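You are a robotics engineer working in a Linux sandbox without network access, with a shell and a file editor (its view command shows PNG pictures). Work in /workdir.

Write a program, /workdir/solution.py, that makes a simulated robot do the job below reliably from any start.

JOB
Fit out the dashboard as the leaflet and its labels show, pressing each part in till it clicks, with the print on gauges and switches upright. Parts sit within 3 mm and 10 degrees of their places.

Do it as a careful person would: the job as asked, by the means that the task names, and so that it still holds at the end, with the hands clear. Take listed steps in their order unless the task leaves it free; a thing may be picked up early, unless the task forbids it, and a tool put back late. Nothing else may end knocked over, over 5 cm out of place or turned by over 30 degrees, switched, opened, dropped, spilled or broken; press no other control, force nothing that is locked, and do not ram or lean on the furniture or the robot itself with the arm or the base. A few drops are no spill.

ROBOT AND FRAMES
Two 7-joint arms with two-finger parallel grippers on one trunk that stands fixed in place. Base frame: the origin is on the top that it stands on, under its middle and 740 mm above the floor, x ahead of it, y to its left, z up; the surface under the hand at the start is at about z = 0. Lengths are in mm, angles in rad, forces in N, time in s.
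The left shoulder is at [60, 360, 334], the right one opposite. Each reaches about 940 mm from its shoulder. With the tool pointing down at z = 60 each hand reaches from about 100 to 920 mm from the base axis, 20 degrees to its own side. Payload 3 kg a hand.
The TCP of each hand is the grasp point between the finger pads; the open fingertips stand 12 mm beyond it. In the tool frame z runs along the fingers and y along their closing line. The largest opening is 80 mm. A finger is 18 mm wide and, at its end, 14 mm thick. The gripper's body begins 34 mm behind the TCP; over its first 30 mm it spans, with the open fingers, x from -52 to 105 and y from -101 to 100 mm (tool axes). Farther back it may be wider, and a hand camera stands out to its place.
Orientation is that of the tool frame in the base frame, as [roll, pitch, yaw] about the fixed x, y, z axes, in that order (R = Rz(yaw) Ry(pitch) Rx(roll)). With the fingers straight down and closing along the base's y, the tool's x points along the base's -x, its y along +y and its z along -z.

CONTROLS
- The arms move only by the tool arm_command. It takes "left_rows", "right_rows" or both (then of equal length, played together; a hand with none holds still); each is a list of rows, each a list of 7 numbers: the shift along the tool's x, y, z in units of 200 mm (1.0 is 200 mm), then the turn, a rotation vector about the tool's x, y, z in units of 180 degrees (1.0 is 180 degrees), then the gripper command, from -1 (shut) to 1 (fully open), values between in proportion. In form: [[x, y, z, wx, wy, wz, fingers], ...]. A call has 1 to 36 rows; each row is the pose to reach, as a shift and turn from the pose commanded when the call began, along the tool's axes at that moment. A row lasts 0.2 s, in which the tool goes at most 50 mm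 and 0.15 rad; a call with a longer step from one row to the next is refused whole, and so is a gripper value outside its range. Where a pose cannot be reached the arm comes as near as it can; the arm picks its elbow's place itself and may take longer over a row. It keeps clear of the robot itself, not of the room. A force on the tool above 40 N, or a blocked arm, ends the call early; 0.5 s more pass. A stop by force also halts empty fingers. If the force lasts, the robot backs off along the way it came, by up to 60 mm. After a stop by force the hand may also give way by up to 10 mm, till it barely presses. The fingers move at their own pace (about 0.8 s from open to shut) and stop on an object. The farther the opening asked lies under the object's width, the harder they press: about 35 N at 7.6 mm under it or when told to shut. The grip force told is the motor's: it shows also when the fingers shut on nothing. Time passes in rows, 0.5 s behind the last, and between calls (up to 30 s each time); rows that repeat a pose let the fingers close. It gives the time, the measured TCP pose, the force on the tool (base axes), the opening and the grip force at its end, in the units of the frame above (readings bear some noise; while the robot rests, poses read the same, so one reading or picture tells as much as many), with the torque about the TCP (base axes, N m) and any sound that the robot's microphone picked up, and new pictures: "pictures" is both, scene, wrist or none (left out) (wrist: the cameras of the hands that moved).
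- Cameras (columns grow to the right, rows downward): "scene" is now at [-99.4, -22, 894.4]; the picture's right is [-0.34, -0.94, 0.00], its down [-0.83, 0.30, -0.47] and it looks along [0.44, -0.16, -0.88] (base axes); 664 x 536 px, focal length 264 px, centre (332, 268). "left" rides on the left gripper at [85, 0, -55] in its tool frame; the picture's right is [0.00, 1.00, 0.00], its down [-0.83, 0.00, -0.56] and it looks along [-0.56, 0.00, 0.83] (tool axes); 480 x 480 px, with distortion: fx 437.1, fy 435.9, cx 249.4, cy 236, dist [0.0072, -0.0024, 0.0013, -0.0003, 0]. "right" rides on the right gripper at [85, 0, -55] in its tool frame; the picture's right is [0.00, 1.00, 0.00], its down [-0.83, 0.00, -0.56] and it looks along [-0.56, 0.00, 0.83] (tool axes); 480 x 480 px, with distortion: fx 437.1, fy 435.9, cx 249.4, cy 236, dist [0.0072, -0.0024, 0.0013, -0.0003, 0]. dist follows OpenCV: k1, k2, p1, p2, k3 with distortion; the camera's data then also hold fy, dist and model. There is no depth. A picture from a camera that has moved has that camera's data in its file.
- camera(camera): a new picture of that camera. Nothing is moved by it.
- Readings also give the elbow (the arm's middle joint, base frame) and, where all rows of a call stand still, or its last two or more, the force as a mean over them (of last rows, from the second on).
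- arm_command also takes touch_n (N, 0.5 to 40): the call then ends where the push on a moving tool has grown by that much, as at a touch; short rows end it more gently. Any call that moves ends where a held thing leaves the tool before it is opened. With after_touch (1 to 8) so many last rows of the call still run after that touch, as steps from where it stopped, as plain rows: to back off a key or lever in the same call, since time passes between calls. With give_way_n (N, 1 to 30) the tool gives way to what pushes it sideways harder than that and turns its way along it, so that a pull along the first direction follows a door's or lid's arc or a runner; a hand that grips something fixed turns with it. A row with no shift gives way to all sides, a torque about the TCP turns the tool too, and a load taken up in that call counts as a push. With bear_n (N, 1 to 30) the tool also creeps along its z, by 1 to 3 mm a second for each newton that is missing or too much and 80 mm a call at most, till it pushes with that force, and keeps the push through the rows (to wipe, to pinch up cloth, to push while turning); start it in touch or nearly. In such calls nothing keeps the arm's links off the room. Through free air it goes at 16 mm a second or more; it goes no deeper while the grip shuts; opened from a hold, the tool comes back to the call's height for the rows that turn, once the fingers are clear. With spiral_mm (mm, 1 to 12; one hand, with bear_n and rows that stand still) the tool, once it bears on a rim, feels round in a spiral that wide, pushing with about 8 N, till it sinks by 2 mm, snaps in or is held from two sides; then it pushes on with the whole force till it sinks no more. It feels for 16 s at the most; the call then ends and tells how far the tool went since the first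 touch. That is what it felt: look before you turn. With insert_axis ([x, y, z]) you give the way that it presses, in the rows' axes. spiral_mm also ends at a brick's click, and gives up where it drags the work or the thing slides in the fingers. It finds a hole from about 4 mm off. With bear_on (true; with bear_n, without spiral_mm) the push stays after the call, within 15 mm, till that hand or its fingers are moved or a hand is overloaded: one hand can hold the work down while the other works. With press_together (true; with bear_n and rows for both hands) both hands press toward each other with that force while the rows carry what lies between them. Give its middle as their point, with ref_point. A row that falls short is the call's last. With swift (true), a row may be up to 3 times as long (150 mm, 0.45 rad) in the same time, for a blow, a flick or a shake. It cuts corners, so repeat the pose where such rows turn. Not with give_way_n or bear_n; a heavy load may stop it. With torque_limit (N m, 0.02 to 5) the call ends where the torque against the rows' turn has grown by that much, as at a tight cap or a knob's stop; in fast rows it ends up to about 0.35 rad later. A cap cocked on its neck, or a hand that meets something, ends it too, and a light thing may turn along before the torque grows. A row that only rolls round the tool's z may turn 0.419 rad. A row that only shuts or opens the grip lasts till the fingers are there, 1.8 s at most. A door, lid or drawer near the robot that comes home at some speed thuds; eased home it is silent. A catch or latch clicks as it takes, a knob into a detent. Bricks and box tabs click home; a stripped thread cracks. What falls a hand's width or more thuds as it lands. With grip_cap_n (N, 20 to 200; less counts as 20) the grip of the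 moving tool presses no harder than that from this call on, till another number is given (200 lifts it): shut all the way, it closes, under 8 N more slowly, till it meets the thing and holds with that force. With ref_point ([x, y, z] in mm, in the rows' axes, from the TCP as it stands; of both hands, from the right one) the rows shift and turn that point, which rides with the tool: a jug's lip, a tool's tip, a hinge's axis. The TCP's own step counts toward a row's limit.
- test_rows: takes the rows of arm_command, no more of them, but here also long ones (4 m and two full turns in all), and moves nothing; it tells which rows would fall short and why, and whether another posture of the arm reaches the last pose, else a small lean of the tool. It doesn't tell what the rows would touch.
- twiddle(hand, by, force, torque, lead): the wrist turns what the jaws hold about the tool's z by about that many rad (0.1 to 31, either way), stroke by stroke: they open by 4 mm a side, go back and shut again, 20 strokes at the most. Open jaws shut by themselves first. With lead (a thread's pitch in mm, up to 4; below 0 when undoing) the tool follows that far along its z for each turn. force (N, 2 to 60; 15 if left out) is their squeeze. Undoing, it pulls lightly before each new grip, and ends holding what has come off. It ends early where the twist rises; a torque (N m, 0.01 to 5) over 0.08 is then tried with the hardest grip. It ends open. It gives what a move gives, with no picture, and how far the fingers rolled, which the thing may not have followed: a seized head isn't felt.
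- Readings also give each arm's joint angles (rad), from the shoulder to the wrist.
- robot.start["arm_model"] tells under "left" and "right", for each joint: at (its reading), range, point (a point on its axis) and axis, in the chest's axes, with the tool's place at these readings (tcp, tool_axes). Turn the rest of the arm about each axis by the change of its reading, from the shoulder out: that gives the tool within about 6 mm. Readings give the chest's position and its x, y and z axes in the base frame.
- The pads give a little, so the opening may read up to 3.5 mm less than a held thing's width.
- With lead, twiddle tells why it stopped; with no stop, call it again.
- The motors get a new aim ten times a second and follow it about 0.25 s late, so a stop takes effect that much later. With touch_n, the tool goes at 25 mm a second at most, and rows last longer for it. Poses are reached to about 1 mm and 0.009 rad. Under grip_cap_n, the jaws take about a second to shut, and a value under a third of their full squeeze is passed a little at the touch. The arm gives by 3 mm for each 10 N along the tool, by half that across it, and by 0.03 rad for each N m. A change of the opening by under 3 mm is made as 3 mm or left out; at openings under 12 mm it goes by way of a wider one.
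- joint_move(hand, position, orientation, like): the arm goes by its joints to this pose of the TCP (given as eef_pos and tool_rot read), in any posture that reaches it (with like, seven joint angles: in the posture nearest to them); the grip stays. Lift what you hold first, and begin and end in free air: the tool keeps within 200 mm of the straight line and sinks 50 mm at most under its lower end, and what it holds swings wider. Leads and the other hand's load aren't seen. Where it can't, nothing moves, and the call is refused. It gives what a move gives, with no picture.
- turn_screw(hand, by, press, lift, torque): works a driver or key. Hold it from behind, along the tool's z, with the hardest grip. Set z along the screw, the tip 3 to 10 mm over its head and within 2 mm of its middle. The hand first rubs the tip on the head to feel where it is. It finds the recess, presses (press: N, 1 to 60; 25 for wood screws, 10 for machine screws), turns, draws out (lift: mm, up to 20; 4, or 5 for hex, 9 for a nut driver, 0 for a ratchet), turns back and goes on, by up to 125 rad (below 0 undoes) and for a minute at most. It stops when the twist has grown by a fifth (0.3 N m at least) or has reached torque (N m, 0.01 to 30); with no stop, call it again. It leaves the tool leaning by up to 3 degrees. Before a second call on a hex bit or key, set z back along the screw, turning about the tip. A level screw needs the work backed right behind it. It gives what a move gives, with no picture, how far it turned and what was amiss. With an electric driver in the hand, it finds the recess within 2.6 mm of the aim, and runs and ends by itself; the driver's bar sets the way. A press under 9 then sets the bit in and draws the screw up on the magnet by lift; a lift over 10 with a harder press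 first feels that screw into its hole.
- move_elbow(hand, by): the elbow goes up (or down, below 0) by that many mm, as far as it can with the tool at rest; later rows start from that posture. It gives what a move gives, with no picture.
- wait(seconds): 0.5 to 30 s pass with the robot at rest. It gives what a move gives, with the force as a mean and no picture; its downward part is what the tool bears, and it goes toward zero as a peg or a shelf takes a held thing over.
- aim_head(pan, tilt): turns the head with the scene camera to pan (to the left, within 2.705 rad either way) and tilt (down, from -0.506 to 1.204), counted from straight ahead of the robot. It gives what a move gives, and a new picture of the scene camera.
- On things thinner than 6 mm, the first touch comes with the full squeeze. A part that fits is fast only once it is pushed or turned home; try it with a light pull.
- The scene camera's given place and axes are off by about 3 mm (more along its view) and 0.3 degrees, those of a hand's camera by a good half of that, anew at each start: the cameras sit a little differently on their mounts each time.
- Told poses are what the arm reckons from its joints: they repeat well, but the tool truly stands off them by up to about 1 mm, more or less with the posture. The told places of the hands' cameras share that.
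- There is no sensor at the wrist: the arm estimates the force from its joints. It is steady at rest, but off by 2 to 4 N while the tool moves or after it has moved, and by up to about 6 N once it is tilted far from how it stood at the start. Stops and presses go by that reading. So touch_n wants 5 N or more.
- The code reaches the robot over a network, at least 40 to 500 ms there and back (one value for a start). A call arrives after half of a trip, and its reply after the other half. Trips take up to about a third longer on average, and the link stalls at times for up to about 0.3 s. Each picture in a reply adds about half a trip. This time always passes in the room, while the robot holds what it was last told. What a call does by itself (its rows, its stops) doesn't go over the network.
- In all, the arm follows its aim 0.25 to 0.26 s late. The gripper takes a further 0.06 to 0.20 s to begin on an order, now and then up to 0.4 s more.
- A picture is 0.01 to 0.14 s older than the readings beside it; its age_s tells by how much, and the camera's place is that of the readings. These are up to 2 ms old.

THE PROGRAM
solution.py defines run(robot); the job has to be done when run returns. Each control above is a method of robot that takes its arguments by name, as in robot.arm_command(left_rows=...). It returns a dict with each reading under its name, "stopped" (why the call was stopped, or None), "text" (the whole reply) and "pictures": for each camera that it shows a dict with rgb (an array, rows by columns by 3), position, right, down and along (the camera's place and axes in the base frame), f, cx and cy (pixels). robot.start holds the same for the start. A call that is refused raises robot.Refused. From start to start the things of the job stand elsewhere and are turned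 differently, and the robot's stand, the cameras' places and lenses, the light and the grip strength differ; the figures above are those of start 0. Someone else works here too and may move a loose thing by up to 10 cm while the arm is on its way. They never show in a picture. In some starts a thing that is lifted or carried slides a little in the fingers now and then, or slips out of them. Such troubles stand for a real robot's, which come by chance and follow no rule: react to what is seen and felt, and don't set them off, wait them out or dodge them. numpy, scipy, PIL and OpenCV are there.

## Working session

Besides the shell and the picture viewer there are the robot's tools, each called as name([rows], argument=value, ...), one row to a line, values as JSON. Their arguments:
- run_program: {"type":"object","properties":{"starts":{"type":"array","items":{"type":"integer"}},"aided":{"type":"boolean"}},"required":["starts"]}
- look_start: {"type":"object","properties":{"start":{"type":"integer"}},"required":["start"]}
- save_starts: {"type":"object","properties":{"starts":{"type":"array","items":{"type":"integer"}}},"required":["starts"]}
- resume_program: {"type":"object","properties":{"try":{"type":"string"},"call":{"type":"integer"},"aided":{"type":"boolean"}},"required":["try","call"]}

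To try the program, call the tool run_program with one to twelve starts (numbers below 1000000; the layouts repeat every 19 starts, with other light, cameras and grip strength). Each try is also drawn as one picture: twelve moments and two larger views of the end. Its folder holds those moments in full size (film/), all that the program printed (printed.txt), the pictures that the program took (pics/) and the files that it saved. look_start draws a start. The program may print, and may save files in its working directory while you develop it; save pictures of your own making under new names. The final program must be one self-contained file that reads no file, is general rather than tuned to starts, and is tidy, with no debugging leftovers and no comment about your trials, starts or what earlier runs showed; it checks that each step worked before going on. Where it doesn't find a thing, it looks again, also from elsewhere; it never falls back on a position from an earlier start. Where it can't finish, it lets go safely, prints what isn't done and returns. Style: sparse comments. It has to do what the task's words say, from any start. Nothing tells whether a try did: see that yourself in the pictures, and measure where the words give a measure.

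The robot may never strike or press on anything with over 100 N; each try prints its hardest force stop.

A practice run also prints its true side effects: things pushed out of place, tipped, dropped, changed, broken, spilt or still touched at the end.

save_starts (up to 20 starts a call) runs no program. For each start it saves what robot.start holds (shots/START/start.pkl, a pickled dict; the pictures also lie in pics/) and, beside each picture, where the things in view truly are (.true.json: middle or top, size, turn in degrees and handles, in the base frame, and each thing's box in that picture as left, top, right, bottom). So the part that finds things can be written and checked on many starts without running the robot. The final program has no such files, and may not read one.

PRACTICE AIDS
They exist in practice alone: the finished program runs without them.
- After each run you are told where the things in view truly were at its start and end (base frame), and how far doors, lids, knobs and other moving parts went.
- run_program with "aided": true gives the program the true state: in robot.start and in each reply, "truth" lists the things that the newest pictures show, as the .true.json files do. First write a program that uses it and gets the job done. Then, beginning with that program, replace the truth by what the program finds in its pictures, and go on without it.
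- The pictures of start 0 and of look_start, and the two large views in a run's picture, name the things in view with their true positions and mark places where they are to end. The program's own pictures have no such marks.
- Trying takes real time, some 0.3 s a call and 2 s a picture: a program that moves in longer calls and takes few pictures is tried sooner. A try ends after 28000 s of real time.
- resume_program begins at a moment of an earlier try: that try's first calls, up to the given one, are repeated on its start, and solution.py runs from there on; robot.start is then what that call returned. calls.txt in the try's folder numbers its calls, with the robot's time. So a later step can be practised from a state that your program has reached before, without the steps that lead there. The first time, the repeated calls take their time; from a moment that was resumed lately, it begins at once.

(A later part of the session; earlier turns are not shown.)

```bash
cd /workdir && sed -n 930,1400p solution.py
```

```text
    depth: float  # of the seated foot under the rim
    yaws: np.ndarray  # those to tell apart in a picture
    alike: np.ndarray  # turns that fit the seat as well
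    downs: tuple = ((1, 0, 0), (0, 0, 1))  # its directions that may point down once it has toppled
    shifts: tuple = (0, 6)  # of the TCP off the middle, toward the hand
    ahead: float = 0.0  # of the TCP from the middle
    play: float = 0.0  # the twist that closing fingers may give it
    slope: float = 0.0  # of its top, along y


GAUGE = Kind([(a, 58, 26) for a in turns(12)], 30, turns(1), turns(1))
SWITCH = Kind([(a + across, width, 28) for a in turns(2) for across, width in ((0, 42), (np.pi / 2, 22.3))],
              22, turns(24), turns(1), ((1, 0, 0), (-1, 0, 0), (0, 1, 0), (0, -1, 0), (0, 0, 1)), (0, 6, 14),
              slope=0.1)
FUSE = Kind([(a, 5, 9) for a in turns(2)], 6.3, turns(12, np.pi), turns(2), ((0, 1, 0), (1, 0, 0), (0, 0, 1)),
            play=0.22)
LID = Kind([(a, 25.5, 12) for a in turns(2)], 9, turns(45, np.pi), turns(2), (), ahead=42)


def round_kind(width, height, depth, **more):
    return Kind([(a, width, height) for a in turns(12)], depth, turns(1), turns(12), **more)


@dataclass(eq=False)
class Part:
    name: str
    kind: Kind
    shape: Shape
    rim: np.ndarray = None  # middle of its hole's rim, in the panel's frame
    colour: str = ""  # tells it from the others of its kind
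    pose: np.ndarray = None  # where it lies loose, if that is known
    last: np.ndarray = None  # where it was lost
    sure: bool = False  # whether a hand's camera has told it from the others
    fell: bool = False  # whether it may have toppled
    shoves: int = 0
    absent: tuple = ()  # places where a hand's camera did not find it
    slot: np.ndarray = None  # its place in the fuse stand
    seat: np.ndarray = None  # its pose in the panel's frame, once it is in


def parts_in_order():
    gauges = [Part(name + " gauge", GAUGE, gauge(colour), flat(u, 66), colour)
              for name, colour, u in (("FUEL", "white", -100), ("VOLTS", "dark", -27), ("TRIM", "blue", 46))]
    switches = [Part(name + " switch", SWITCH, switch(colour), None, colour) for name, colour in SWITCH_COLOURS.items()]
    fuses = [Part(name + " fuse", FUSE, fuse(colour), None, colour) for name, colour in FUSE_COLOURS.items()]
    return gauges + switches + fuses + [
        Part("fuse cover", LID, COVER, flat(-22.5, -78, 9)),
        Part("power outlet", round_kind(36, 31, 35), OUTLET, flat(115, 68)),
        Part("stop button", round_kind(30.4, 24, 26), STOP, flat(121, -8)),
        Part("outlet cap", round_kind(30, 9.5, 7, downs=((1, 0, 0), (1, 0, -1), (0, 0, 1))), CAP, flat(115, 68, 9))]


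def patch(T, width, length):
    return carry(T, [(x * width, y * length, 0) for x in np.linspace(-0.5, 0.5, 9) for y in np.linspace(-0.5, 0.5, 5)])


def inside(places, T, half):
    return (abs((places - T[:2, 3]) @ T[:2, :2]) < half[:2]).all(-1)


def top_of(part, T):
    width, length, height = part.shape.size
    return patch(T @ flat(0, 0, height - 1), 0.6 * width, 0.6 * length)


class World:
    """What is known of the bench, and the looking that keeps it up to date."""

    def __init__(self, body):
        self.body = body
        self.parts = parts_in_order()
        self.stand = Part("fuse stand", Kind([], 0, turns(30, np.pi), turns(2)), STAND)
        self.board, self.labels = PANEL, []
        self.panel = self.leaflet = None
        self.bench = {camera: [] for camera in ("scene", *HANDS)}
        self.mount = {hand: [] for hand in HANDS}
        for hand in HANDS:
            self.picture(hand, body.readings["pictures"][hand])

    def of_kind(self, kind):
        return [part for part in self.parts if part.kind is kind]

    def loose(self):
        """All that should lie on the bench by itself."""
        return [part for part in self.parts + [self.stand] if part.seat is None and part.slot is None
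                and (part.kind is not FUSE or part.last is not None)]

    def things(self, without=None):
        found = [(self.board, self.panel), (LEAFLET, self.leaflet)]
        return found + [(p.shape, p.pose) for p in self.parts + [self.stand] if p.pose is not None and p is not without]

    def place(self, part, T):
        """Notes where a part lies; None where it is lost."""
        part.last, part.pose = part.last if part.pose is None else part.pose, T
        for other in self.parts if part is self.stand else ():
            if other.slot is not None:
                other.pose = None if T is None else T @ other.slot

    def picture(self, camera, data=None):
        data = data or self.body.robot.camera(camera=camera)["pictures"][camera]
        seen = self.bench[camera]
        seen += bench_colour(data["rgb"])
        picture = Picture(data, np.median(seen, 0) if seen else COLOURS["bench"])
        for hand in HANDS:
            if hand != camera:
                picture.hide_balls(self.body.balls(hand))
                continue
            if self.body.width(hand) > 79.7:
                self.mount[hand] += picture.misplacement()
            picture.origin += np.median(self.mount[hand] or [np.zeros(3)], 0) @ picture.axes
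            picture.hide_balls(self.body.fixed_balls(hand))
            for corners in finger_outlines(self.body.width(hand)):
                picture.hide(carry(self.body.tool(hand), corners))
        picture.hide_balls(MAST_BALLS[:-8])
        return picture

    def scene_pictures(self):
        """Pictures of the head camera: as it stands, then turned to either side."""
        yield self.picture("scene")
        for pan in (0.0, -0.6, 0.6):
            self.body.call("aim_head", pan=pan, tilt=1.05)
            yield self.picture("scene", self.body.readings["pictures"]["scene"])

    def find_panel(self):
        for picture in self.scene_pictures():
            for _, T in picture.search(PANEL, flat(0, 0, PANEL_TOP), np.array([450.0, 0]), 520, turns(48), count=1):
                T, found = picture.fit(PANEL, T, np.array([8, 8, 1, 0, 0, 0.06]))
                guesses = itertools.product((-90, 0, 90), (160, 210, 260), [-PANEL_TOP], (-0.28, -0.1, 0.1, 0.28))
                fits = [picture.fit(LEAFLET, T @ flat(*guess), np.array([30, 20, 1, 0, 0, 0.07]), [(PANEL, T)])
                        for guess in guesses]
                leaflet, outline = max(fits, key=lambda fit: fit[1])
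                if found > 0.6 and outline > 0.3:
                    self.panel, self.leaflet = T, leaflet
                    self.fence()
                    return picture
        raise Trouble("the dashboard and its leaflet are not in view")

    def fence(self):
        """Tells the arms what to keep clear of."""
        floor = raised(self.panel, -PANEL_TOP)
        leaflet = [box(self.leaflet @ pose(turn=(-0.471, 0, 0)), (424, 14, 301), (0, 4, 148)),
                   box(self.leaflet, (424, 100, 160), (0, 143, 80))]
        shelf = box(floor, (4000, 500, 600), (0, 480, 1060))
        back_corner = box(floor, (110, 110, 125), (-670, 350, 62))
        next_benches = [box(floor, (1000, 900, 640), (u, 50, 0)) for u in (-1380, 1380)]
        self.body.walls = [box(floor, (4000, 200, 4000), (0, 570, 0))]
        self.body.tall = [*leaflet, shelf, back_corner, *next_benches]
        self.body.low = [box(floor, (4000, 4000, 90)), box(self.panel, (300, 216, 56))]

    def read_panel(self, picture):
        """Measures the panel closely and reads which colour belongs in which column."""
        T, found = picture.fit(PANEL, self.panel, np.array([6, 6, 1.5, 0, 0, 0.015]))
        rows = ((SWITCH, -50, (22, 3), -8, 0), (FUSE, -100, (24, 10.5), -78, 9))
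        if found < 0.45 or not picture.shows(carry(T, [(u, row[1], 0) for u in COLUMNS for row in rows])).all():
            return False
        for kind, v, (width, length), hole, rim in rows:
            patches = [patch(T @ flat(u, v), width - 2, length - 2) for u in COLUMNS]
            columns = picture.colours(patches, [part.colour for part in self.of_kind(kind)])
            for part in self.of_kind(kind):
                u = COLUMNS[columns[part.colour]]
                part.rim = flat(u, hole, rim)
                self.labels.append((label(part.colour, width, length), flat(u, v)))
        shift = flat(*(T - self.panel)[:2, 3])
        for part in self.loose():
            part.pose = None if part.pose is None else shift @ part.pose
        self.panel, self.leaflet = T, shift @ self.leaflet
        self.rebuild()
        self.fence()
        return True

    def rebuild(self):
        seated = [(part.shape, part.seat) for part in self.parts if part.seat is not None and part.kind is not LID]
        self.board = joined([(PANEL, np.eye(4))] + self.labels + seated, 3)

    def on_bench(self, places):
        return inside(places, self.panel, (620, 390))

    def sunk(self, T):
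        """How deep a part with this pose stands in the panel."""
        return max(PANEL_TOP - T[2, 3], 0) * (upright(T) and inside(T[:2, 3], self.panel, PANEL.size / 2))

    def fits_in(self, part, T):
        """Whether no other known thing lies there."""
        spine = np.outer(np.linspace(-0.5, 0.5, 9), (max(part.shape.size[0] - part.shape.size[1], 0), 0, 0))
        others = [thing for thing in self.things(part) if part is not self.stand or thing[0].size[1] > 6]
        core = np.column_stack([carry(T, spine + part.shape.middle), np.full(9, min(5, part.shape.size[1] / 5))])
        feet = np.vstack([self.body.fixed_balls(hand) for hand in HANDS])
        return clearance(core, others) > 0 and gaps(core[:, :3], core[:, 3], feet) > 5

    def survey(self, picture):
        """Looks for the missing parts in a picture of the head camera; each thing seen goes to its likest part."""
        picture.hide(carry(self.panel, PANEL.corners))
        picture.hide(carry(self.leaflet, LEAFLET.corners))
        found = [(likeness + part.shape.radius / 1500, part, T)
                 for part in self.loose() if part.pose is None and part.kind is not FUSE
                 for centre in carry(self.panel, [(-340, 0, 0), (340, 0, 0)])
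                 for likeness, T in picture.search(part.shape, np.eye(4), centre, 320,
                                                   part.kind.yaws[::2] + yaw_of(self.panel), self.on_bench)]
        for likeness, part, T in sorted(found, key=lambda one: -one[0]):
            new = all(norm(T[:2, 3] - place) > 25 for place in part.absent)
            if part.pose is None and likeness > 0.7 and new and self.fits_in(part, T):
                self.place(part, self.facing(part, T))
                part.sure = False

    def facing(self, part, T):
        """Of the poses that look alike, the one that is turned least from how the part last lay."""
        before = next(yaw_of(A) for A in (part.pose, part.last, self.panel) if A is not None)
        return min((T @ flat(0, 0, 0, a) for a in part.kind.alike), key=lambda A: abs(wrap(yaw_of(A) - before)))

    def holes(self, part):
        """Poses of a part that has dropped into a hole of its kind, in groups of which one at most is true."""
        kind, stand = part.kind, self.stand.pose
        rims = [self.panel @ other.rim for other in self.of_kind(kind) if other.seat is None]
        cocked = [pose(turn=(*way, 0)) @ flat(0, 0, -0.3 * kind.depth)
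                  for tilt in (0.25, 0.55) for way in circle(tilt)[::4]]
        found = [[stand @ slot] for slot in STAND_SLOTS if kind is FUSE and stand is not None]
        for rim, turn in itertools.product(rims, turns(2 if len(kind.yaws) > 1 else 1)):
            found += [[rim @ flat(0, 0, 3 - kind.depth, turn)], [rim @ flat(0, 0, 0, turn) @ T for T in cocked]]
        return found

    def tumbles(self, picture, part, centre, radius, others):
        """Poses near centre that a fallen part may have, each with its likeness and the doubt about its tilt."""
        shape, left = part.shape, picture.without(others)
        rests = [np.eye(4)] * (part.kind is not FUSE) + [shape.lying(down) for down in part.kind.downs]
        levels = [(self.panel, (620, 390), 0, "bench"), (self.panel, PANEL.size / 2, PANEL_TOP + 3, "slate")]
        levels += [(self.stand.pose, STAND.size / 2, STAND.size[2], "wood")] * (self.stand.pose is not None)
        for (below, half, height, ground), rest in itertools.product(levels, rests):
            if inside(centre[:2], below, np.add(half, radius)):
                yaws = (part.kind.yaws if upright(rest) else turns(24)) + yaw_of(self.panel)
                for likeness, T in left.search(shape, raised(rest, height), centre, radius, yaws,
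                                               lambda places: inside(places, below, half), 2, ground):
                    if self.fits_in(part, T):
                        yield likeness, T, 0.2 if ground == "slate" else 0.1 * (rest[2, 2] < 1)
        for group in self.holes(part):
            if picture.shows(group[0][:3, 3]):
                yield max(((picture.likeness(shape, T, others), T, 0.2 * (T[2, 3] > 15)) for T in group),
                          key=lambda one: one[0])

    def measure(self, picture, part, centre, radius, fallen=False):
        """Finds a loose part closely in a hand's picture; tells whether it is within radius of centre."""
        shape, yaws, known = part.shape, part.kind.yaws, part.last if part.pose is None else part.pose
        fuses = [(p.shape, p.slot) for p in self.parts if p.slot is not None and part is self.stand]
        others = [] if fuses else self.things(part)
        others += [(SLOTS, self.stand.pose)] * (part.kind is FUSE and self.stand.pose is not None)
        colours = [p.colour for p in self.of_kind(part.kind) if p.seat is None and p.colour]
        fallen = fallen and part is not self.stand
        guesses = [(0.45, known, 0.1 * (known[2, 2] < 0.999))] if part.sure else []
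        if fallen:
            guesses += self.tumbles(picture, part, centre, radius, others)
        elif part.kind is not FUSE:
            found = picture.search(shape, np.eye(4), centre, radius, yaws + yaw_of(self.panel))
            guesses += [(likeness, T, 0) for likeness, T in found if self.fits_in(part, T)]
        best, merit = None, 0.95
        for likeness, guess, tilt in sorted(guesses, key=lambda one: -one[0]):
            if likeness < 0.3 or likeness / 2 + 1 < merit and not fallen:
                break
            if part.pose is None and picture.shows(carry(guess, shape.points)).mean() < 0.45:
                continue
            sway = 0.2 if tilt else 0.7 * np.ptp(yaws) / len(yaws)
            spread = np.array([6, 6, 4 if tilt > 0.1 else 1.5, tilt, tilt, sway])
            T, found = picture.fit(shape, guess, spread, others)
            if fallen and shape is CAP and upright(T) and picture.stem_up(T):
                T, found = picture.fit(shape, T @ pose(shape.size * UP, (np.pi, 0, 0)), spread, others)
            if fuses:
                T, _ = picture.fit(joined([(shape, np.eye(4))] + fuses), T, spread / 4)
            if fallen:
                likeness = picture.likeness(shape, T, others)
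                found += 0.1 * (guess is known)
                found -= 0.03 * (carry(T - guess, shape.middle)[2] / spread[2]) ** 2 + 0.3 * tilt + (likeness < 0.45)
            if upright(T) and guess is not known and colours and part.kind is not FUSE:
                found *= part.colour in picture.colours([top_of(part, T)], colours)
            T = picture.needle(T) if part.kind is GAUGE and upright(T) else T
            if likeness / 2 + found > merit and T is not None:
                best, merit = T, likeness / 2 + found
        if best is None:
            return False
        self.place(part, self.facing(part, best) if upright(best) else best)
        part.sure = True
        for slot in STAND_SLOTS if part.kind is FUSE and upright(best) and self.stand.pose is not None else ():
            if norm((self.stand.pose @ slot - best)[:3, 3]) < 5:
                part.slot, part.fell = slot, False
        return True

    def in_sight(self, picture, part):
        points = np.vstack([top_of(part, part.pose), carry(part.pose, part.shape.corners)])
        which = render([(part.shape, part.pose)] + self.things(part), picture.origin, picture.rays(points[:45]))[0]
        return picture.shows(points).all() and (which == 0).all() and picture.rays(points)[0, 2] < -0.6

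    def update(self, picture, sought=None):
        """Checks the loose parts that should show in a hand's picture, and looks there for the missing ones."""
        for part in self.loose():
            if part.pose is not None and (part is sought or self.in_sight(picture, part)):
                middle = carry(part.pose, part.shape.middle)
                if not self.measure(picture, part, middle, 22, part.fell):
                    part.absent += (part.pose[:2, 3],)
                    self.place(part, None)
        sight = picture.axes[2] * picture.origin[2] / -picture.axes[2, 2]
        for part in self.loose():
            if part.pose is None:
                self.measure(picture, part, picture.origin + sight, 0.6 * norm(sight), part is sought and part.fell)

    def read_stand(self, picture):
        """Reads which fuse is in which slot of the stand."""
        patches = [patch(self.stand.pose @ raised(slot, 18.7), 17, 3) for slot in STAND_SLOTS]
        if not picture.shows(np.array(patches)).all():
            return False
        slots = picture.colours(patches, list(FUSE_COLOURS.values()))
        for part in self.of_kind(FUSE):
            part.slot, part.sure = STAND_SLOTS[slots[part.colour]], True
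        self.place(self.stand, self.stand.pose)
        return True


# ---------------------------------------------------------------- planning

HOVER = 78.0  # height of a carried part's foot over the bench
LEANS = np.radians([0, 12, -12, 24, -24, 36, -33, 48, 56, 64])
CAMERA = pose((85, 0, -55), (0, -0.59, 0))


def stances(kind):
    """How a hand may stand to a part, the plainest first: cost, lean, shift and twist."""
    twists = {share * kind.play for share in (0, 0.5, -0.5, 1, -1)}
    return sorted((4 * abs(lean) + shift / 2 + 8 * abs(twist) ** 0.3, lean, shift, twist)
                  for lean in LEANS for shift in kind.shifts for twist in twists)


def grasps(part, T, lean, shift, sunk=0.0):
    """Tool poses in the frame of a part that lies at T, each with the width between the pads."""
    shape, shift, tips = part.shape, shift * np.sign(lean), 12 * np.cos(lean) + 8 * abs(np.sin(lean))
    if upright(T):
        tool = tool_down((shift - part.kind.ahead, 0, tips), 0, lean)
        return [(flat(0, 0, max(height, sunk + 2.5), heading) @ tool, width)
                for heading, width, height in part.kind.grips if abs(shift) < 10 or width < 30]
    x, y, z = carry(T, shape.waist)
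    low = carry(T, shape.corners)[:, 2].min()
    low = max(low, *(level for level in (0, STAND.size[2], PANEL_TOP) if level < max(low, 0) + 5))
    z = max(z, low + tips + (0.5 if part.kind is FUSE else 3))
    tool = tool_down((shift, 0, 0), 0, lean)
    return [(inv(T) @ flat(x, y, z, np.arctan2(T[1, k], T[0, k]) + side) @ tool, shape.size[k])
            for k in (0, 1) if abs(T[2, k]) < 0.25 for side in (-np.pi / 2, np.pi / 2)]


@dataclass
class Way:
    """How a hand gets at a part: its grasp in the part's frame, and the postures above and at it."""
    cost: float
    hand: str
    grasp: np.ndarray
    width: float
    opening: float
    postures: np.ndarray
    twist: float = 0.0


@dataclass
class Plan:
    cost: float
    take: Way
    put: Way  # None where the part is only shoved
    goal: np.ndarray  # the rim of the seat, a pose on the bench, or the shove
    seats: bool = False


def twisted(T, twist):
    return flat(*T[:3, 3], twist) @ flat(*-T[:3, 3]) @ T


def over(rim):
    return raised(rim, HOVER + 14 - rim[2, 3])


class Planner:
    """Chooses hands, grasps and postures."""

    def __init__(self, body, world):
        self.body, self.world = body, world
        self.reached, self.barred = {}, []

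    def reach(self, hand, *poses):
        for barred, T in self.barred:
            off = inv(T) @ poses[-1]
            if hand == barred and norm(off[:3, 3]) < 5 and norm(turn_of(off)) < 0.1:
                return None
        key = hand, np.round(np.array(poses) * (30, 30, 30, 1)).astype(int).tobytes()
        if key not in self.reached:
            self.reached[key] = self.body.reach(hand, poses)
        return self.reached[key]

    def effort(self, hand, found):
        return found[0] + 0.25 * norm(found[1][0] - self.body.joints(hand))

    def hand_room(self, T, opening, things):
        """Room round the hand on its way down to a pose."""
        front = tool_balls(opening)
        front = np.vstack([carry_balls(raised(T, up), front) for up in (0, 12, 24, 40)])
        centres, radii = front[:, :3], front[:, 3]
        feet = np.vstack([self.body.fixed_balls(hand)[:2] for hand in HANDS])
        return min(clearance(np.vstack([front, carry_balls(T, REAR_BALLS)]), things), (centres[:, 2] - radii).min() + 3,
                   gaps(centres, radii, feet) - 27, gaps(centres, radii, MAST_BALLS))

    def on_bench(self, part, T, hand, grasp, width, twist=0.0):
        """The way to take a part up or put it down at a pose, if there is one."""
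        tool = twisted(T @ grasp, twist)
        found = self.reach(hand, raised(tool, HOVER), tool)
        if not found:
            return None
        things = [(shape, raised(at, -3 * (shape is STAND and part.kind is FUSE)))
                  for shape, at in self.world.things(part)]
        room, opening = max((self.hand_room(tool, width + extra, things + [(part.shape, T)]), width + extra)
                            for extra in (21, 16, 11, 7)[twist == 0:])
        return Way(found[0] + 6 / room, hand, grasp, width, opening, found[1], twist) if room > 1 else None

    def depth_held(self, part, rim, grasp, width):
        """How deep a part can go in before the opening fingers would touch its neighbours."""
        for depth in np.append(np.arange(part.kind.depth, 2, -1.5), 0):
            if self.hand_room(raised(rim, -depth) @ grasp, width + 9, self.world.things(part)) > 1:
                return depth
        return 0

    def at_seat(self, part, rim, hand, grasp, width):
        depth = self.depth_held(part, rim, grasp, width)
        if depth < min(8, part.kind.depth / 2):
            return None
        found = self.reach(hand, over(rim) @ grasp, raised(rim, -depth) @ grasp)
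        return found and Way(found[0] + 2 * (1 - depth / part.kind.depth), hand, grasp, width, width + 6, found[1])

    def takes(self, part, T, stance):
        """The ways to take a part up in this stance, the cheapest first."""
        (cost, lean, shift, twist), found = stance, []
        for hand, (grasp, width) in itertools.product(HANDS, grasps(part, T, lean, shift, self.world.sunk(T))):
            way = self.on_bench(part, T, hand, grasp, width, twist)
            if way:
                way.cost = cost + self.effort(hand, (way.cost, way.postures))
                found.append(way)
        return sorted(found, key=lambda way: way.cost)

    def direct(self, part, T, limit):
        """The best plan from T straight to the seat, in stances that cost less than limit."""
        best = None
        for stance in stances(part.kind):
            if stance[0] > limit or best and best.cost < stance[0] + 3:
                break
            for take, turn in itertools.product(self.takes(part, T, stance), part.kind.alike):
                if best and take.cost + 0.5 > best.cost:
                    break
                rim = self.world.panel @ part.rim @ flat(0, 0, 0, turn)
                put = self.at_seat(part, rim, take.hand, take.grasp, take.width)
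                if put:
                    cost = take.cost + put.cost + 0.25 * norm(put.postures[0] - take.postures[0])
                    cost += 3 * (len(part.kind.alike) == 2 and turn > 0)
                    cost += 10 * (stance[1] > 0.7 and part.kind is not FUSE)  # held so, it tilts in the fingers
                    if not best or cost < best.cost:
                        best = Plan(cost, take, put, rim, True)
        return best

    def spots(self, part):
        """Free places on the bench, the handiest first."""
        world = self.world
        places = [world.panel @ flat(u, v, -PANEL_TOP) for u in range(-500, 501, 40) for v in range(-260, 181, 40)]
        places = [T for T in places
                  if clearance(np.array([[*T[:2, 3], 20, 0]]), world.things(part)) > part.shape.radius + 12]
        return sorted(places, key=lambda T: norm((T - part.pose)[:2, 3]) + 1.5 * norm((T - world.panel)[:2, 3]))[:30]

    def turnings(self, part):
        """Grasps from which a toppled part is put down more upright by leaning the other way, the best first."""
        shape, T, found = part.shape, part.pose, []
        rests = [np.eye(4)] + [shape.lying(down) for down in part.kind.downs]
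        better = np.array([rest[2, :3] for rest in rests if rest[2, 2] > min(T[2, 2] + 0.3, 0.9)])
        for (cost, lean, shift, twist), other in itertools.product(stances(part.kind), LEANS):
            for grasp, width in () if twist else grasps(part, T, lean, shift):
```

```bash
cd /workdir && sed -n 1400,1870p solution.py
```

```text
            for grasp, width in () if twist else grasps(part, T, lean, shift):
                there = tool_down((0, 0, 0), 0, other) @ inv(grasp)
                there = shape.grounded(flat(*-carry(there, shape.middle)) @ there)
                tilt = np.arccos(min((better @ there[2, :3]).max(), 1))
                if (tilt < 0.9 and there[2, 2] > T[2, 2] + 0.2
                        and min(self.hand_room(flat(1000, 0) @ A @ grasp, width, []) for A in (T, there)) > 2.5):
                    found.append((tilt > 0.3, cost + 15 * tilt + 4 * abs(other) - 6 * there[2, 2], grasp, width, there))
        found.sort(key=lambda one: one[1])
        return [[one[1:] for one in found if one[0] == rough][:16] for rough in (False, True)]

    def turn_up(self, part, T, turnings, spots, limit=np.inf):
        for (cost, grasp, width, there), hand in itertools.product(turnings, HANDS):
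            take = self.on_bench(part, T, hand, grasp, width)
            for spot, yaw in itertools.product(spots[:12], turns(8)) if take and take.cost < limit else ():
                goal = spot @ flat(0, 0, 0, yaw) @ there
                put = self.on_bench(part, goal, hand, grasp, width)
                if put and put.cost < 5:
                    return Plan(cost + take.cost + put.cost, take, put, goal)
        return None

    def relay(self, part, spots, onward):
        """A plan to a free spot on the bench from which onward has a plan."""
        rest = np.eye(4) if upright(part.pose) else part.shape.grounded(flat(*-part.pose[:3, 3]) @ part.pose)
        groups = [(0, 0.6, -0.6), (1.4, -1.4, 2.3, -2.3, np.pi)] if upright(part.pose) else [turns(8)]
        goals = dict(enumerate(spot @ flat(0, 0, 0, yaw) @ rest for yaws in groups for spot in spots for yaw in yaws))
        takes = []
        for stance in stances(part.kind):
            if len(takes) == 12 and takes[-1].cost < stance[0] + 3:
                break
            takes = sorted(takes + self.takes(part, part.pose, stance)[:4], key=lambda way: way.cost)[:12]
        for take in takes:
            for k, goal in list(goals.items()):
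                put = self.on_bench(part, goal, take.hand, take.grasp, take.width)
                plan = put and onward(goals.pop(k))
                if plan:
                    return Plan(take.cost + put.cost + plan.cost + 2, take, put, goal)
        return None

    def nudge(self, part):
        """A plan that turns a switch toward a hand in a tight place, by closing the fingers on it askew."""
        if part.kind is not SWITCH:
            return None
        T, found = part.pose, []
        for lean, twist, hand in itertools.product(LEANS, (0.4, -0.4, 0.75, -0.75), HANDS):
            for grasp, width in grasps(part, T, lean, 0):
                lower = raised(grasp, -9 * upright(T))
                way = width < 30 and self.on_bench(part, T, hand, lower, width + 30 * abs(twist), twist)
                if way:
                    shift = flat(*-20 * twisted(T @ grasp, twist)[:2, 2])
                    found.append(Plan(way.cost + 4 * abs(lean), way, None, shift))
        return min(found, key=lambda plan: plan.cost, default=None)

    def drag(self, part):
        """A plan that draws a part out of a tight place, with the shut fingertips bearing on it."""
        T, things = part.pose, self.world.things(part)
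        middle, top = carry(T, part.shape.middle), carry(T, part.shape.corners)[:, 2].max()
        robot = np.vstack([self.body.fixed_balls(hand)[0] for hand in HANDS] + [MAST_BALLS[0]])

        def space(shift):
            ball = np.array([[*carry(shift, middle), 0]])
            return np.minimum([gaps(ball[:, :3], ball[:, 3], robot) / 2, clearance(ball, things)], 70)

        here, takes = space(np.eye(4)), []
        least = np.minimum(here - 2, part.shape.radius)
        shifts = [flat(*way) for way in circle(60)[::2]
                  if all((space(flat(*way * share)) > least).all() for share in (0.3, 0.6, 1))]
        for off, lean, heading, hand in itertools.product((0, 0.4, 0.7), LEANS, turns(16), HANDS):
            tool = tool_down((0, 0, 0), heading, lean)
            point = flat(*middle[:2], top + 4, heading) @ (off * np.sort(part.shape.size)[1] / 2, 0, 0, 1)
            tool[:3, 3] = point[:3] - carry(tool, (-7 * np.sign(lean), 0, 12))
            room = self.hand_room(tool, 0, things)
            way = room > 1 and self.on_bench(part, T, hand, inv(T) @ tool, 0)
            takes += [(way.cost + 2 * abs(lean) + 8 * off + 25 / room, way)] if way else []
        plans = (Plan(cost - (space(shift) - here).sum() / 4, way, None, shift)
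                 for cost, way in takes for shift in shifts)
        for plan in sorted(plans, key=lambda plan: plan.cost):
            tool = T @ plan.take.grasp
            if (self.hand_room(plan.goal @ tool, 0, things) > 1
                    and self.reach(plan.take.hand, raised(tool, HOVER), tool, plan.goal @ tool)):
                return plan
        return None

    def plan(self, part):
        """The next move for a loose part."""
        T, standing = part.pose, upright(part.pose)
        if not standing and (part.kind is not FUSE or T[2, 2] < -0.5):
            spots, (sure, rough) = self.spots(part), self.turnings(part)
            return (self.turn_up(part, T, sure, spots)
                    or sure and self.relay(part, spots, lambda goal: self.turn_up(part, goal, sure[:4], spots, 4))
                    or self.turn_up(part, T, rough, spots)
                    or rough and self.relay(part, spots, lambda goal: self.turn_up(part, goal, rough[:4], spots, 4)))
        plan = self.direct(part, T, np.inf if part.kind is FUSE else 7)
        if plan and plan.cost < 12 or standing and part.kind is FUSE:
            return plan
        plans = plan, self.relay(part, self.spots(part), lambda goal: self.direct(part, goal, 0 if standing else 4))
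        return min(filter(None, plans), key=lambda one: one.cost, default=None) or self.direct(part, T, np.inf)


# ---------------------------------------------------------------- the job

class Job:
    def __init__(self, robot):
        self.body = Body(robot)
        self.world = World(self.body)
        self.planner = Planner(self.body, self.world)
        self.viewed = []
        self.hand = self.hold = None
        self.clicks = None  # those heard before the part was gripped, till it has been pressed in vain

    # ---- looking

    def views(self, target):
        """Pictures of a point from a hand steeply above it, from new places first."""
        body, found = self.body, []
        for hand, heading, lean in itertools.product(HANDS, turns(12), (0.5, 0.2)):
            T = tool_down((0, 0, 0), heading, lean)
            T[:3, 3] = target - carry(T @ CAMERA, (0, -35, 340))
            way = self.planner.reach(hand, T)
            if way and body.room(hand, way[1], body.fixed_balls(OTHER[hand]), True)[0] > 0:
                again = sum(norm(T[:3, 3] - place) < 60 for place in self.viewed)
                found.append((self.planner.effort(hand, way) - 2 * lean + 3 * again, hand, way[1], T[:3, 3]))
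        for _, hand, postures, place in sorted(found, key=lambda one: one[0])[:4]:
            self.viewed.append(place)
            try:
                body.approach(hand, postures)
            except Trouble:
                continue
            yield self.world.picture(hand)

    def look(self, target, sought=None):
        """Looks at the bench round a point, and brings what is known of it up to date."""
        picture = next(self.views(np.array([*target[:2], 20.0])), None)
        if picture:
            self.world.update(picture, sought)
        return picture

    def prepare(self):
        world = self.world
        world.survey(world.find_panel())
        if not any(world.read_panel(picture) for picture in self.views(carry(world.panel, (-15, -30, 0)))):
            raise Trouble("the panel's labels cannot be read")
        self.planner.reached.clear()
        first = [part.pose[:3, 3] for part in world.of_kind(GAUGE) + world.of_kind(SWITCH) if part.pose is not None]
        if first:
            self.look(np.median(first, 0))

    def search(self, part):
        """Looks all over the bench, one picture at each step, and then once more from other places."""
        world = self.world
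        for rows in ((-220, 20), (-100, -300, 160)):
            for picture in world.scene_pictures():
                yield world.survey(picture)
            for u, v in itertools.product((-330, 330, -540, 540, 0), rows):
                yield self.look(carry(world.panel, (u, v, 0)), part)

    def locate(self, part, search):
        world = self.world
        if part.kind is FUSE and part.last is None:
            self.locate(world.stand, search)
            if part.slot is None:
                picture = self.look(world.stand.pose[:3, 3], world.stand)
                if picture is None or world.stand.pose is None or not world.read_stand(picture):
                    raise Trouble("the fuses cannot be told apart")
        for _ in range(1 + part.sure):
            if part.pose is None and part.last is not None:
                self.look(part.last[:3, 3], part)
                part.fell |= part.pose is None
        if part.pose is None and not any(part.pose is not None for _ in search):
            raise Trouble(f"the {part.name} is not to be seen")

    # ---- handling

    def aim(self, part, way):
        """Looks at a part from above; gives the way as it is then, or None if that is no longer near."""
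        body, world, hand = self.body, self.world, way.hand
        if body.opening[hand] > way.opening + 10:
            body.grip(hand, way.opening)
        self.planner.barred.append((hand, twisted(part.pose @ way.grasp, way.twist)))
        body.approach(hand, way.postures)
        if not way.width:
            return way
        expected, picture = part.pose, world.picture(hand)
        if picture.shows(carry(expected, part.shape.points)).mean() < 0.6 and part.kind is not LID:
            body.grip(hand, 80)
            picture = world.picture(hand)
        world.update(picture, world.stand if part.slot is not None else part)
        if part.pose is None:
            return None
        tilt = turn_of(part.pose @ inv(expected)) * (1, 1, 0)
        if not upright(expected) and norm(tilt) < 0.3:  # a lying part's tilt shows poorly: take the mean
            middle = flat(*carry(part.pose, part.shape.middle))
            part.pose = middle @ pose(turn=-tilt / 2) @ inv(middle) @ part.pose
        change = inv(expected @ way.grasp) @ part.pose @ way.grasp
        if norm(change[:3, 3]) > 15 or norm(turn_of(change)) > 0.15:
            return None
        self.planner.barred.pop()
        return self.planner.on_bench(part, part.pose, hand, way.grasp, way.width, way.twist)

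    def close_on(self, part, way):
        """Goes down round a part and shuts the fingers; gives the tool's aim."""
        body, hand = self.body, way.hand
        target = twisted(part.pose @ way.grasp, way.twist)
        body.opening[hand], self.hand = way.opening, hand
        self.planner.barred.append((hand, target))
        if "fall short" in body.robot.test_rows(**{hand + "_rows": body.rows(hand, target, 10)})["text"]:
            raise Trouble(f"the {hand} arm does not reach the {part.name}")
        above = raised(target, max(64 - target[2, 3], 24))
        below = raised(target, -1.5 * (part.kind is FUSE and not upright(part.pose)))
        body.slide(hand, above, 10) or body.slide(hand, below, 4.5, touch_n=8)
        if norm((body.tool(hand) - target)[:3, 3]) < 5:
            body.grip(hand, 0)
        part.fell = True
        return target

    def shove(self, part, way, shift):
        """Moves a part along the bench, between the fingertips or under them."""
        body, hand = self.body, way.hand
        target = self.close_on(part, way)
        part.shoves += 1
        if way.width:
            if body.opening[hand] == 0:
                body.slide(hand, shift @ target, 5, touch_n=8)
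            self.let_go(body.width(hand) + 10)
        else:
            body.push(hand, 8)
            body.slide(hand, shift @ body.tool(hand), 5, bear_n=8, insert_axis=(-target[2, :3]).tolist())
        self.rise()
        self.lose(part)
        part.last = shift @ part.last

    def take(self, part, way):
        body, hand, standing = self.body, way.hand, upright(part.pose)
        target = self.close_on(part, way)
        if body.opening[hand] == 0 and standing and body.width(hand) > way.width + 1 and not way.twist:
            body.grip(hand, way.opening)
            body.slide(hand, raised(target, 1.2))  # off the flange
            body.grip(hand, 0)
        width = body.width(hand)
        if body.opening[hand] or abs(width - way.width) > max(3.2, way.width * (0.12 if standing else 0.3)):
            body.grip(hand, way.opening + 4)
            body.slide(hand, raised(target, HOVER))
            if width < 2:
                self.planner.barred.pop()
                self.lose(part)
            raise Trouble(f"the fingers missed the {part.name}")
        self.planner.barred.pop()
        self.hold = inv(body.tool(hand)) @ target @ inv(way.grasp)
        self.hold[1, 3] = inv(way.grasp)[1, 3]
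        self.clicks = body.clicks
        self.lose(part)
        body.load[hand] = [(*carry(self.hold, (x, 0, part.shape.middle[2])), min(part.shape.radius, 18))
                           for x in np.linspace(-0.4, 0.4, 7) * part.shape.size[0]]
        if way.twist:  # a twisted fuse would wedge in its slot and lift the stand
            body.slide(hand, twisted(target, 0.08 * np.sign(way.twist)))
            body.slide(hand, target)
        body.slide(hand, raised(body.tool(hand), 14), 5)
        body.slide(hand, raised(target, HOVER))

    def lose(self, part):
        self.world.place(part, None)
        part.slot = None

    def held(self):
        return self.body.tool(self.hand) @ self.hold

    def bring_to(self, T, step, **options):
        """Slides the held part to a pose."""
        return self.body.slide(self.hand, T @ inv(self.hold), step, **options)

    def let_go(self, opening):
        self.body.load[self.hand], self.hold = [], None
        self.body.grip(self.hand, opening)

    def rise(self):
        T = self.body.tool(self.hand)
        self.body.slide(self.hand, raised(T, max(HOVER + 50 - T[2, 3], 10)))

    def set_down(self, part, way, T):
        self.body.approach(self.hand, way.postures)
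        self.see_held(part, self.world.picture(self.hand))
        self.bring_to(raised(T, 8), 12, touch_n=8) or self.bring_to(raised(T, -3), 1.2, touch_n=5)
        part.last = self.held()
        self.let_go(max(way.opening, self.body.width(self.hand) + 7))
        self.rise()

    def see_held(self, part, picture, doubt=0.15):
        """Measures how the part sits in the hand; it has slid if that suits the picture better by doubt."""
        tool, things = self.body.tool(self.hand), self.world.things()
        T, found = picture.fit(part.shape, self.held(), np.array([0.6, 0.5, 0.6, 0.005, 0.01, 0.005]), things, tool)
        slid, better = picture.fit(part.shape, self.held(), np.array([1.5, 1, 3.5, 0.01, 0.08, 0.01]), things, tool)
        if better > found + doubt:
            T, found = slid, better
        if part.kind is GAUGE and upright(T):
            T = picture.trued(T)
        if found > 0.3:
            self.hold = inv(tool) @ T

    def enter(self, part, way, rim, doubt):
        """Puts the held part into its hole as far as the fingers allow; gives the rim as seen, or None if not in."""
        body, world, hand, kind = self.body, self.world, self.hand, part.kind
        body.approach(hand, way.postures)
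        picture, clicks = world.picture(hand), body.clicks
        self.see_held(part, picture, doubt)
        room = max(self.planner.depth_held(part, rim, inv(self.hold), body.width(hand)), min(8, kind.depth / 2))
        panel, found = picture.fit(world.board, world.panel, np.array([1.5, 1.5, 1.5, 0.004, 0.004, 0.005]),
                                   [(part.shape, self.held())], rim)
        if found > 0.3:
            rim = panel @ inv(world.panel) @ rim

        def depth():
            return rim[2, 3] - self.held()[2, 3]

        stopped = self.bring_to(raised(rim, 9), 12, touch_n=8) or self.bring_to(raised(rim, 3), 1.5, touch_n=6)
        stopped or self.bring_to(raised(rim, -room), 1.2, touch_n=6)
        if -6 < depth() < room / 2 and body.clicks == clicks:
            body.push(hand, 10, spiral_mm=4)
        astray = norm((rim - self.held())[:2, 3]) > 4 and depth() < 0.7 * kind.depth
        if body.clicks == clicks and (depth() < 2.5 or astray):
            return None
        for force in (15, 26):
            if body.clicks == clicks and room > kind.depth - 2:
                body.push(hand, force)
        if body.clicks == clicks and depth() > room + 2 and room <= kind.depth - 2:
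            self.bring_to(raised(self.held(), depth() - room), 3)
        return rim

    def insert(self, part, way, rim):
        body, world, hand, gripped = self.body, self.world, self.hand, self.hold
        for doubt in (0.15, 0.35, 0.0):
            self.hold = gripped
            seen = self.enter(part, way, rim, doubt)
            if seen is not None:
                break
            body.slide(hand, raised(body.tool(hand), 20), 5)
            body.slide(hand, over(rim) @ way.grasp, 10)
        else:
            raise Trouble(f"the {part.name} does not go in")
        part.last, width = self.held(), body.width(hand)
        self.let_go(width + (7 if self.planner.hand_room(body.tool(hand), width + 12, world.things()) > 0 else 4))
        self.settle(part, seen)

    def settle(self, part, rim):
        """Sees to it that a part that stands in its hole has clicked."""
        if self.body.clicks == self.clicks:
            self.press(part, rim, part.kind.depth - (rim - part.last)[2, 3])
        self.rise()
        if self.body.clicks == self.clicks:
            self.clicks = None
            raise Trouble(f"the {part.name} did not click")
        part.seat = raised(part.rim, -part.kind.depth)
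        self.world.rebuild()

    def point_at(self, place):
        """Brings shut fingers straight above a place on the panel."""
        found = []
        for hand, heading in itertools.product(HANDS, turns(12)):
            T = tool_down(place + 12 * UP, heading + yaw_of(self.world.panel))
            way = self.planner.reach(hand, raised(T, 60), T)
            if way:
                found.append((self.planner.effort(hand, way), hand, way[1]))
        if not found:
            raise Trouble("the panel is out of reach")
        _, self.hand, postures = min(found, key=lambda one: one[0])
        self.body.approach(self.hand, postures)

    def press(self, part, rim, proud):
        """Presses a part home with the shut fingertips on the middle of its top; gives how far it then stands proud."""
        body, kind = self.body, part.kind
        top, T = carry(rim, (0, 0, part.shape.size[2] - kind.depth)), body.tool(self.hand)
        if T[2, 2] > -0.87 or norm((T[:3, 3] - top) * (1, 1, 0.5)) > 70:
            self.rise()
            self.point_at(top)
        hand, T = self.hand, body.tool(self.hand)
        facing = T[:3, :3].T @ rim[:3, :3] @ (0, kind.slope, -1)
        tip = T[:3, :3] @ (np.clip(10 * facing, -1, 1) * (7, 10, 12))
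        body.slide(hand, raised(T, max(top[2] + proud + 10 - tip[2] - T[2, 3], 0)), 10)
        body.grip(hand, 0)
        if body.width(hand) > 3:
            body.grip(hand, body.width(hand) + 7)
            return np.inf
        T[:3, 3] = top - tip
        body.slide(hand, raised(T, proud + 6), 10)
        body.slide(hand, raised(T, 3), 3, touch_n=8)
        clicked = body.push(hand, 20) or body.push(hand, 30)
        if not clicked and abs(body.tool(hand) - T)[2, 3] < 4:
            body.slide(hand, raised(body.tool(hand), -14), 1.2, touch_n=33)
        return (body.tool(hand) - T)[2, 3]

    def mend(self, part):
        """After a pop, presses the parts round this one home again till one of them clicks."""
        body, clicks = self.body, self.body.clicks
        seated = [other for other in self.world.parts if other.seat is not None]
        for other in sorted(seated, key=lambda other: norm((other.rim - part.rim)[:3, 3]))[:4]:
            if body.pops > body.clicks - clicks:
                proud = self.press(other, self.world.panel @ other.rim, 3)
                self.rise()
                if abs(proud) > 3.5:
                    other.seat = None
                    raise Trouble(f"the {other.name} has come loose")
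        body.pops = 0

    def bring(self, part):
        """Plans a way for a loose part and follows it, to its seat or to a better pose on the bench."""
        for turn in part.kind.alike if part.fell and self.clicks is not None else ():
            rim = self.world.panel @ part.rim @ flat(0, 0, 0, turn)
            off = inv(rim) @ part.pose
            if norm(off[:2, 3]) < 4 and off[2, 3] < -part.kind.depth / 3 and norm(turn_of(off)) < 0.12:
                self.lose(part)
                return self.settle(part, rim)
        plan = self.planner.plan(part)
        awkward = not plan or plan.cost > 20 and upright(part.pose) and not part.shoves
        if awkward and part.shoves < 8 and self.world.sunk(part.pose) < 3:
            plan = self.planner.nudge(part) or plan or self.planner.drag(part)
        if not part.sure and not (plan and plan.seats) and self.look(part.pose[:3, 3], part):
            return
        if not plan:
            part.absent += (part.pose[:2, 3],)
            self.lose(part)
            raise Trouble(f"the {part.name} is out of reach")
        take = self.aim(part, plan.take)
        if take is None:
            return
        if plan.put is None:
            return self.shove(part, take, plan.goal)
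        try:
            self.take(part, take)
            (self.insert if plan.seats else self.set_down)(part, plan.put, plan.goal)
        except Trouble:
            if self.hold is not None:
                self.set_down(part, take, part.last)
            raise

    def fit_part(self, part):
        search, self.clicks, setbacks = self.search(part), None, 0
        for _ in range(45):
            try:
                self.locate(part, search)
                self.bring(part)
            except Slip:
                print(f"The {part.name} slipped out of the hand.")
                part.last = self.held()
                self.let_go(self.body.width(self.hand) + 30)
                self.rise()
            except Trouble as trouble:
                setbacks += 1
                if self.hold is not None or setbacks > 14:
                    raise
                print(f"Trying again: {trouble}.")
            if part.seat is not None:
                return self.mend(part)
        raise Trouble(f"the {part.name} could not be fitted")

    def give_up(self):
        """Puts down what is still held, right where it is."""
        if self.hold is not None:
            self.body.load[self.hand] = []
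            self.bring_to(raised(self.held(), -self.held()[2, 3] - 5), 8, touch_n=6)
            self.let_go(self.body.width(self.hand) + 7)
            self.rise()


def run(robot):
    job = Job(robot)
    try:
        job.prepare()
        for part in job.world.parts:
            job.fit_part(part)
    except Exception as trouble:
        print("Stopped:", repr(trouble))
        job.give_up()
    print("Not done:", ", ".join(part.name for part in job.world.parts if part.seat is None) or "nothing")
```

```bash
cd /workdir && python - <<'E'
import ast,re,collections
src=open('solution.py').read()
t=ast.parse(src)
defs=[n.name for n in ast.walk(t) if isinstance(n,(ast.FunctionDef,ast.ClassDef))]
tops=[x.id for n in t.body if isinstance(n,ast.Assign) for tg in n.targets for x in ast.walk(tg) if isinstance(x,ast.Name)]
imps=[(a.asname or a.name) for n in t.body if isinstance(n,(ast.Import,ast.ImportFrom)) for a in n.names]
for d in defs+tops+imps:
    if len(re.findall(r'\b'+re.escape(d)+r'\b',src))<2: print('unused',d)
for f in ast.walk(t):
    if isinstance(f,ast.FunctionDef):
        st=collections.Counter(); ld=collections.Counter()
        for n in ast.walk(f):
            if isinstance(n,ast.Name):
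                (st if isinstance(n.ctx,ast.Store) else ld)[n.id]+=1
        for a in f.args.args: st[a.arg]+=1
        u=[k for k in st if k not in ld and k not in('_','self')]
        if u: print(f.name,u)
E
cp solution.py final_candidate_1.py; md5sum solution.py
```

```text
1be261e991d94e4a64404aa09bfee9cb  solution.py
```

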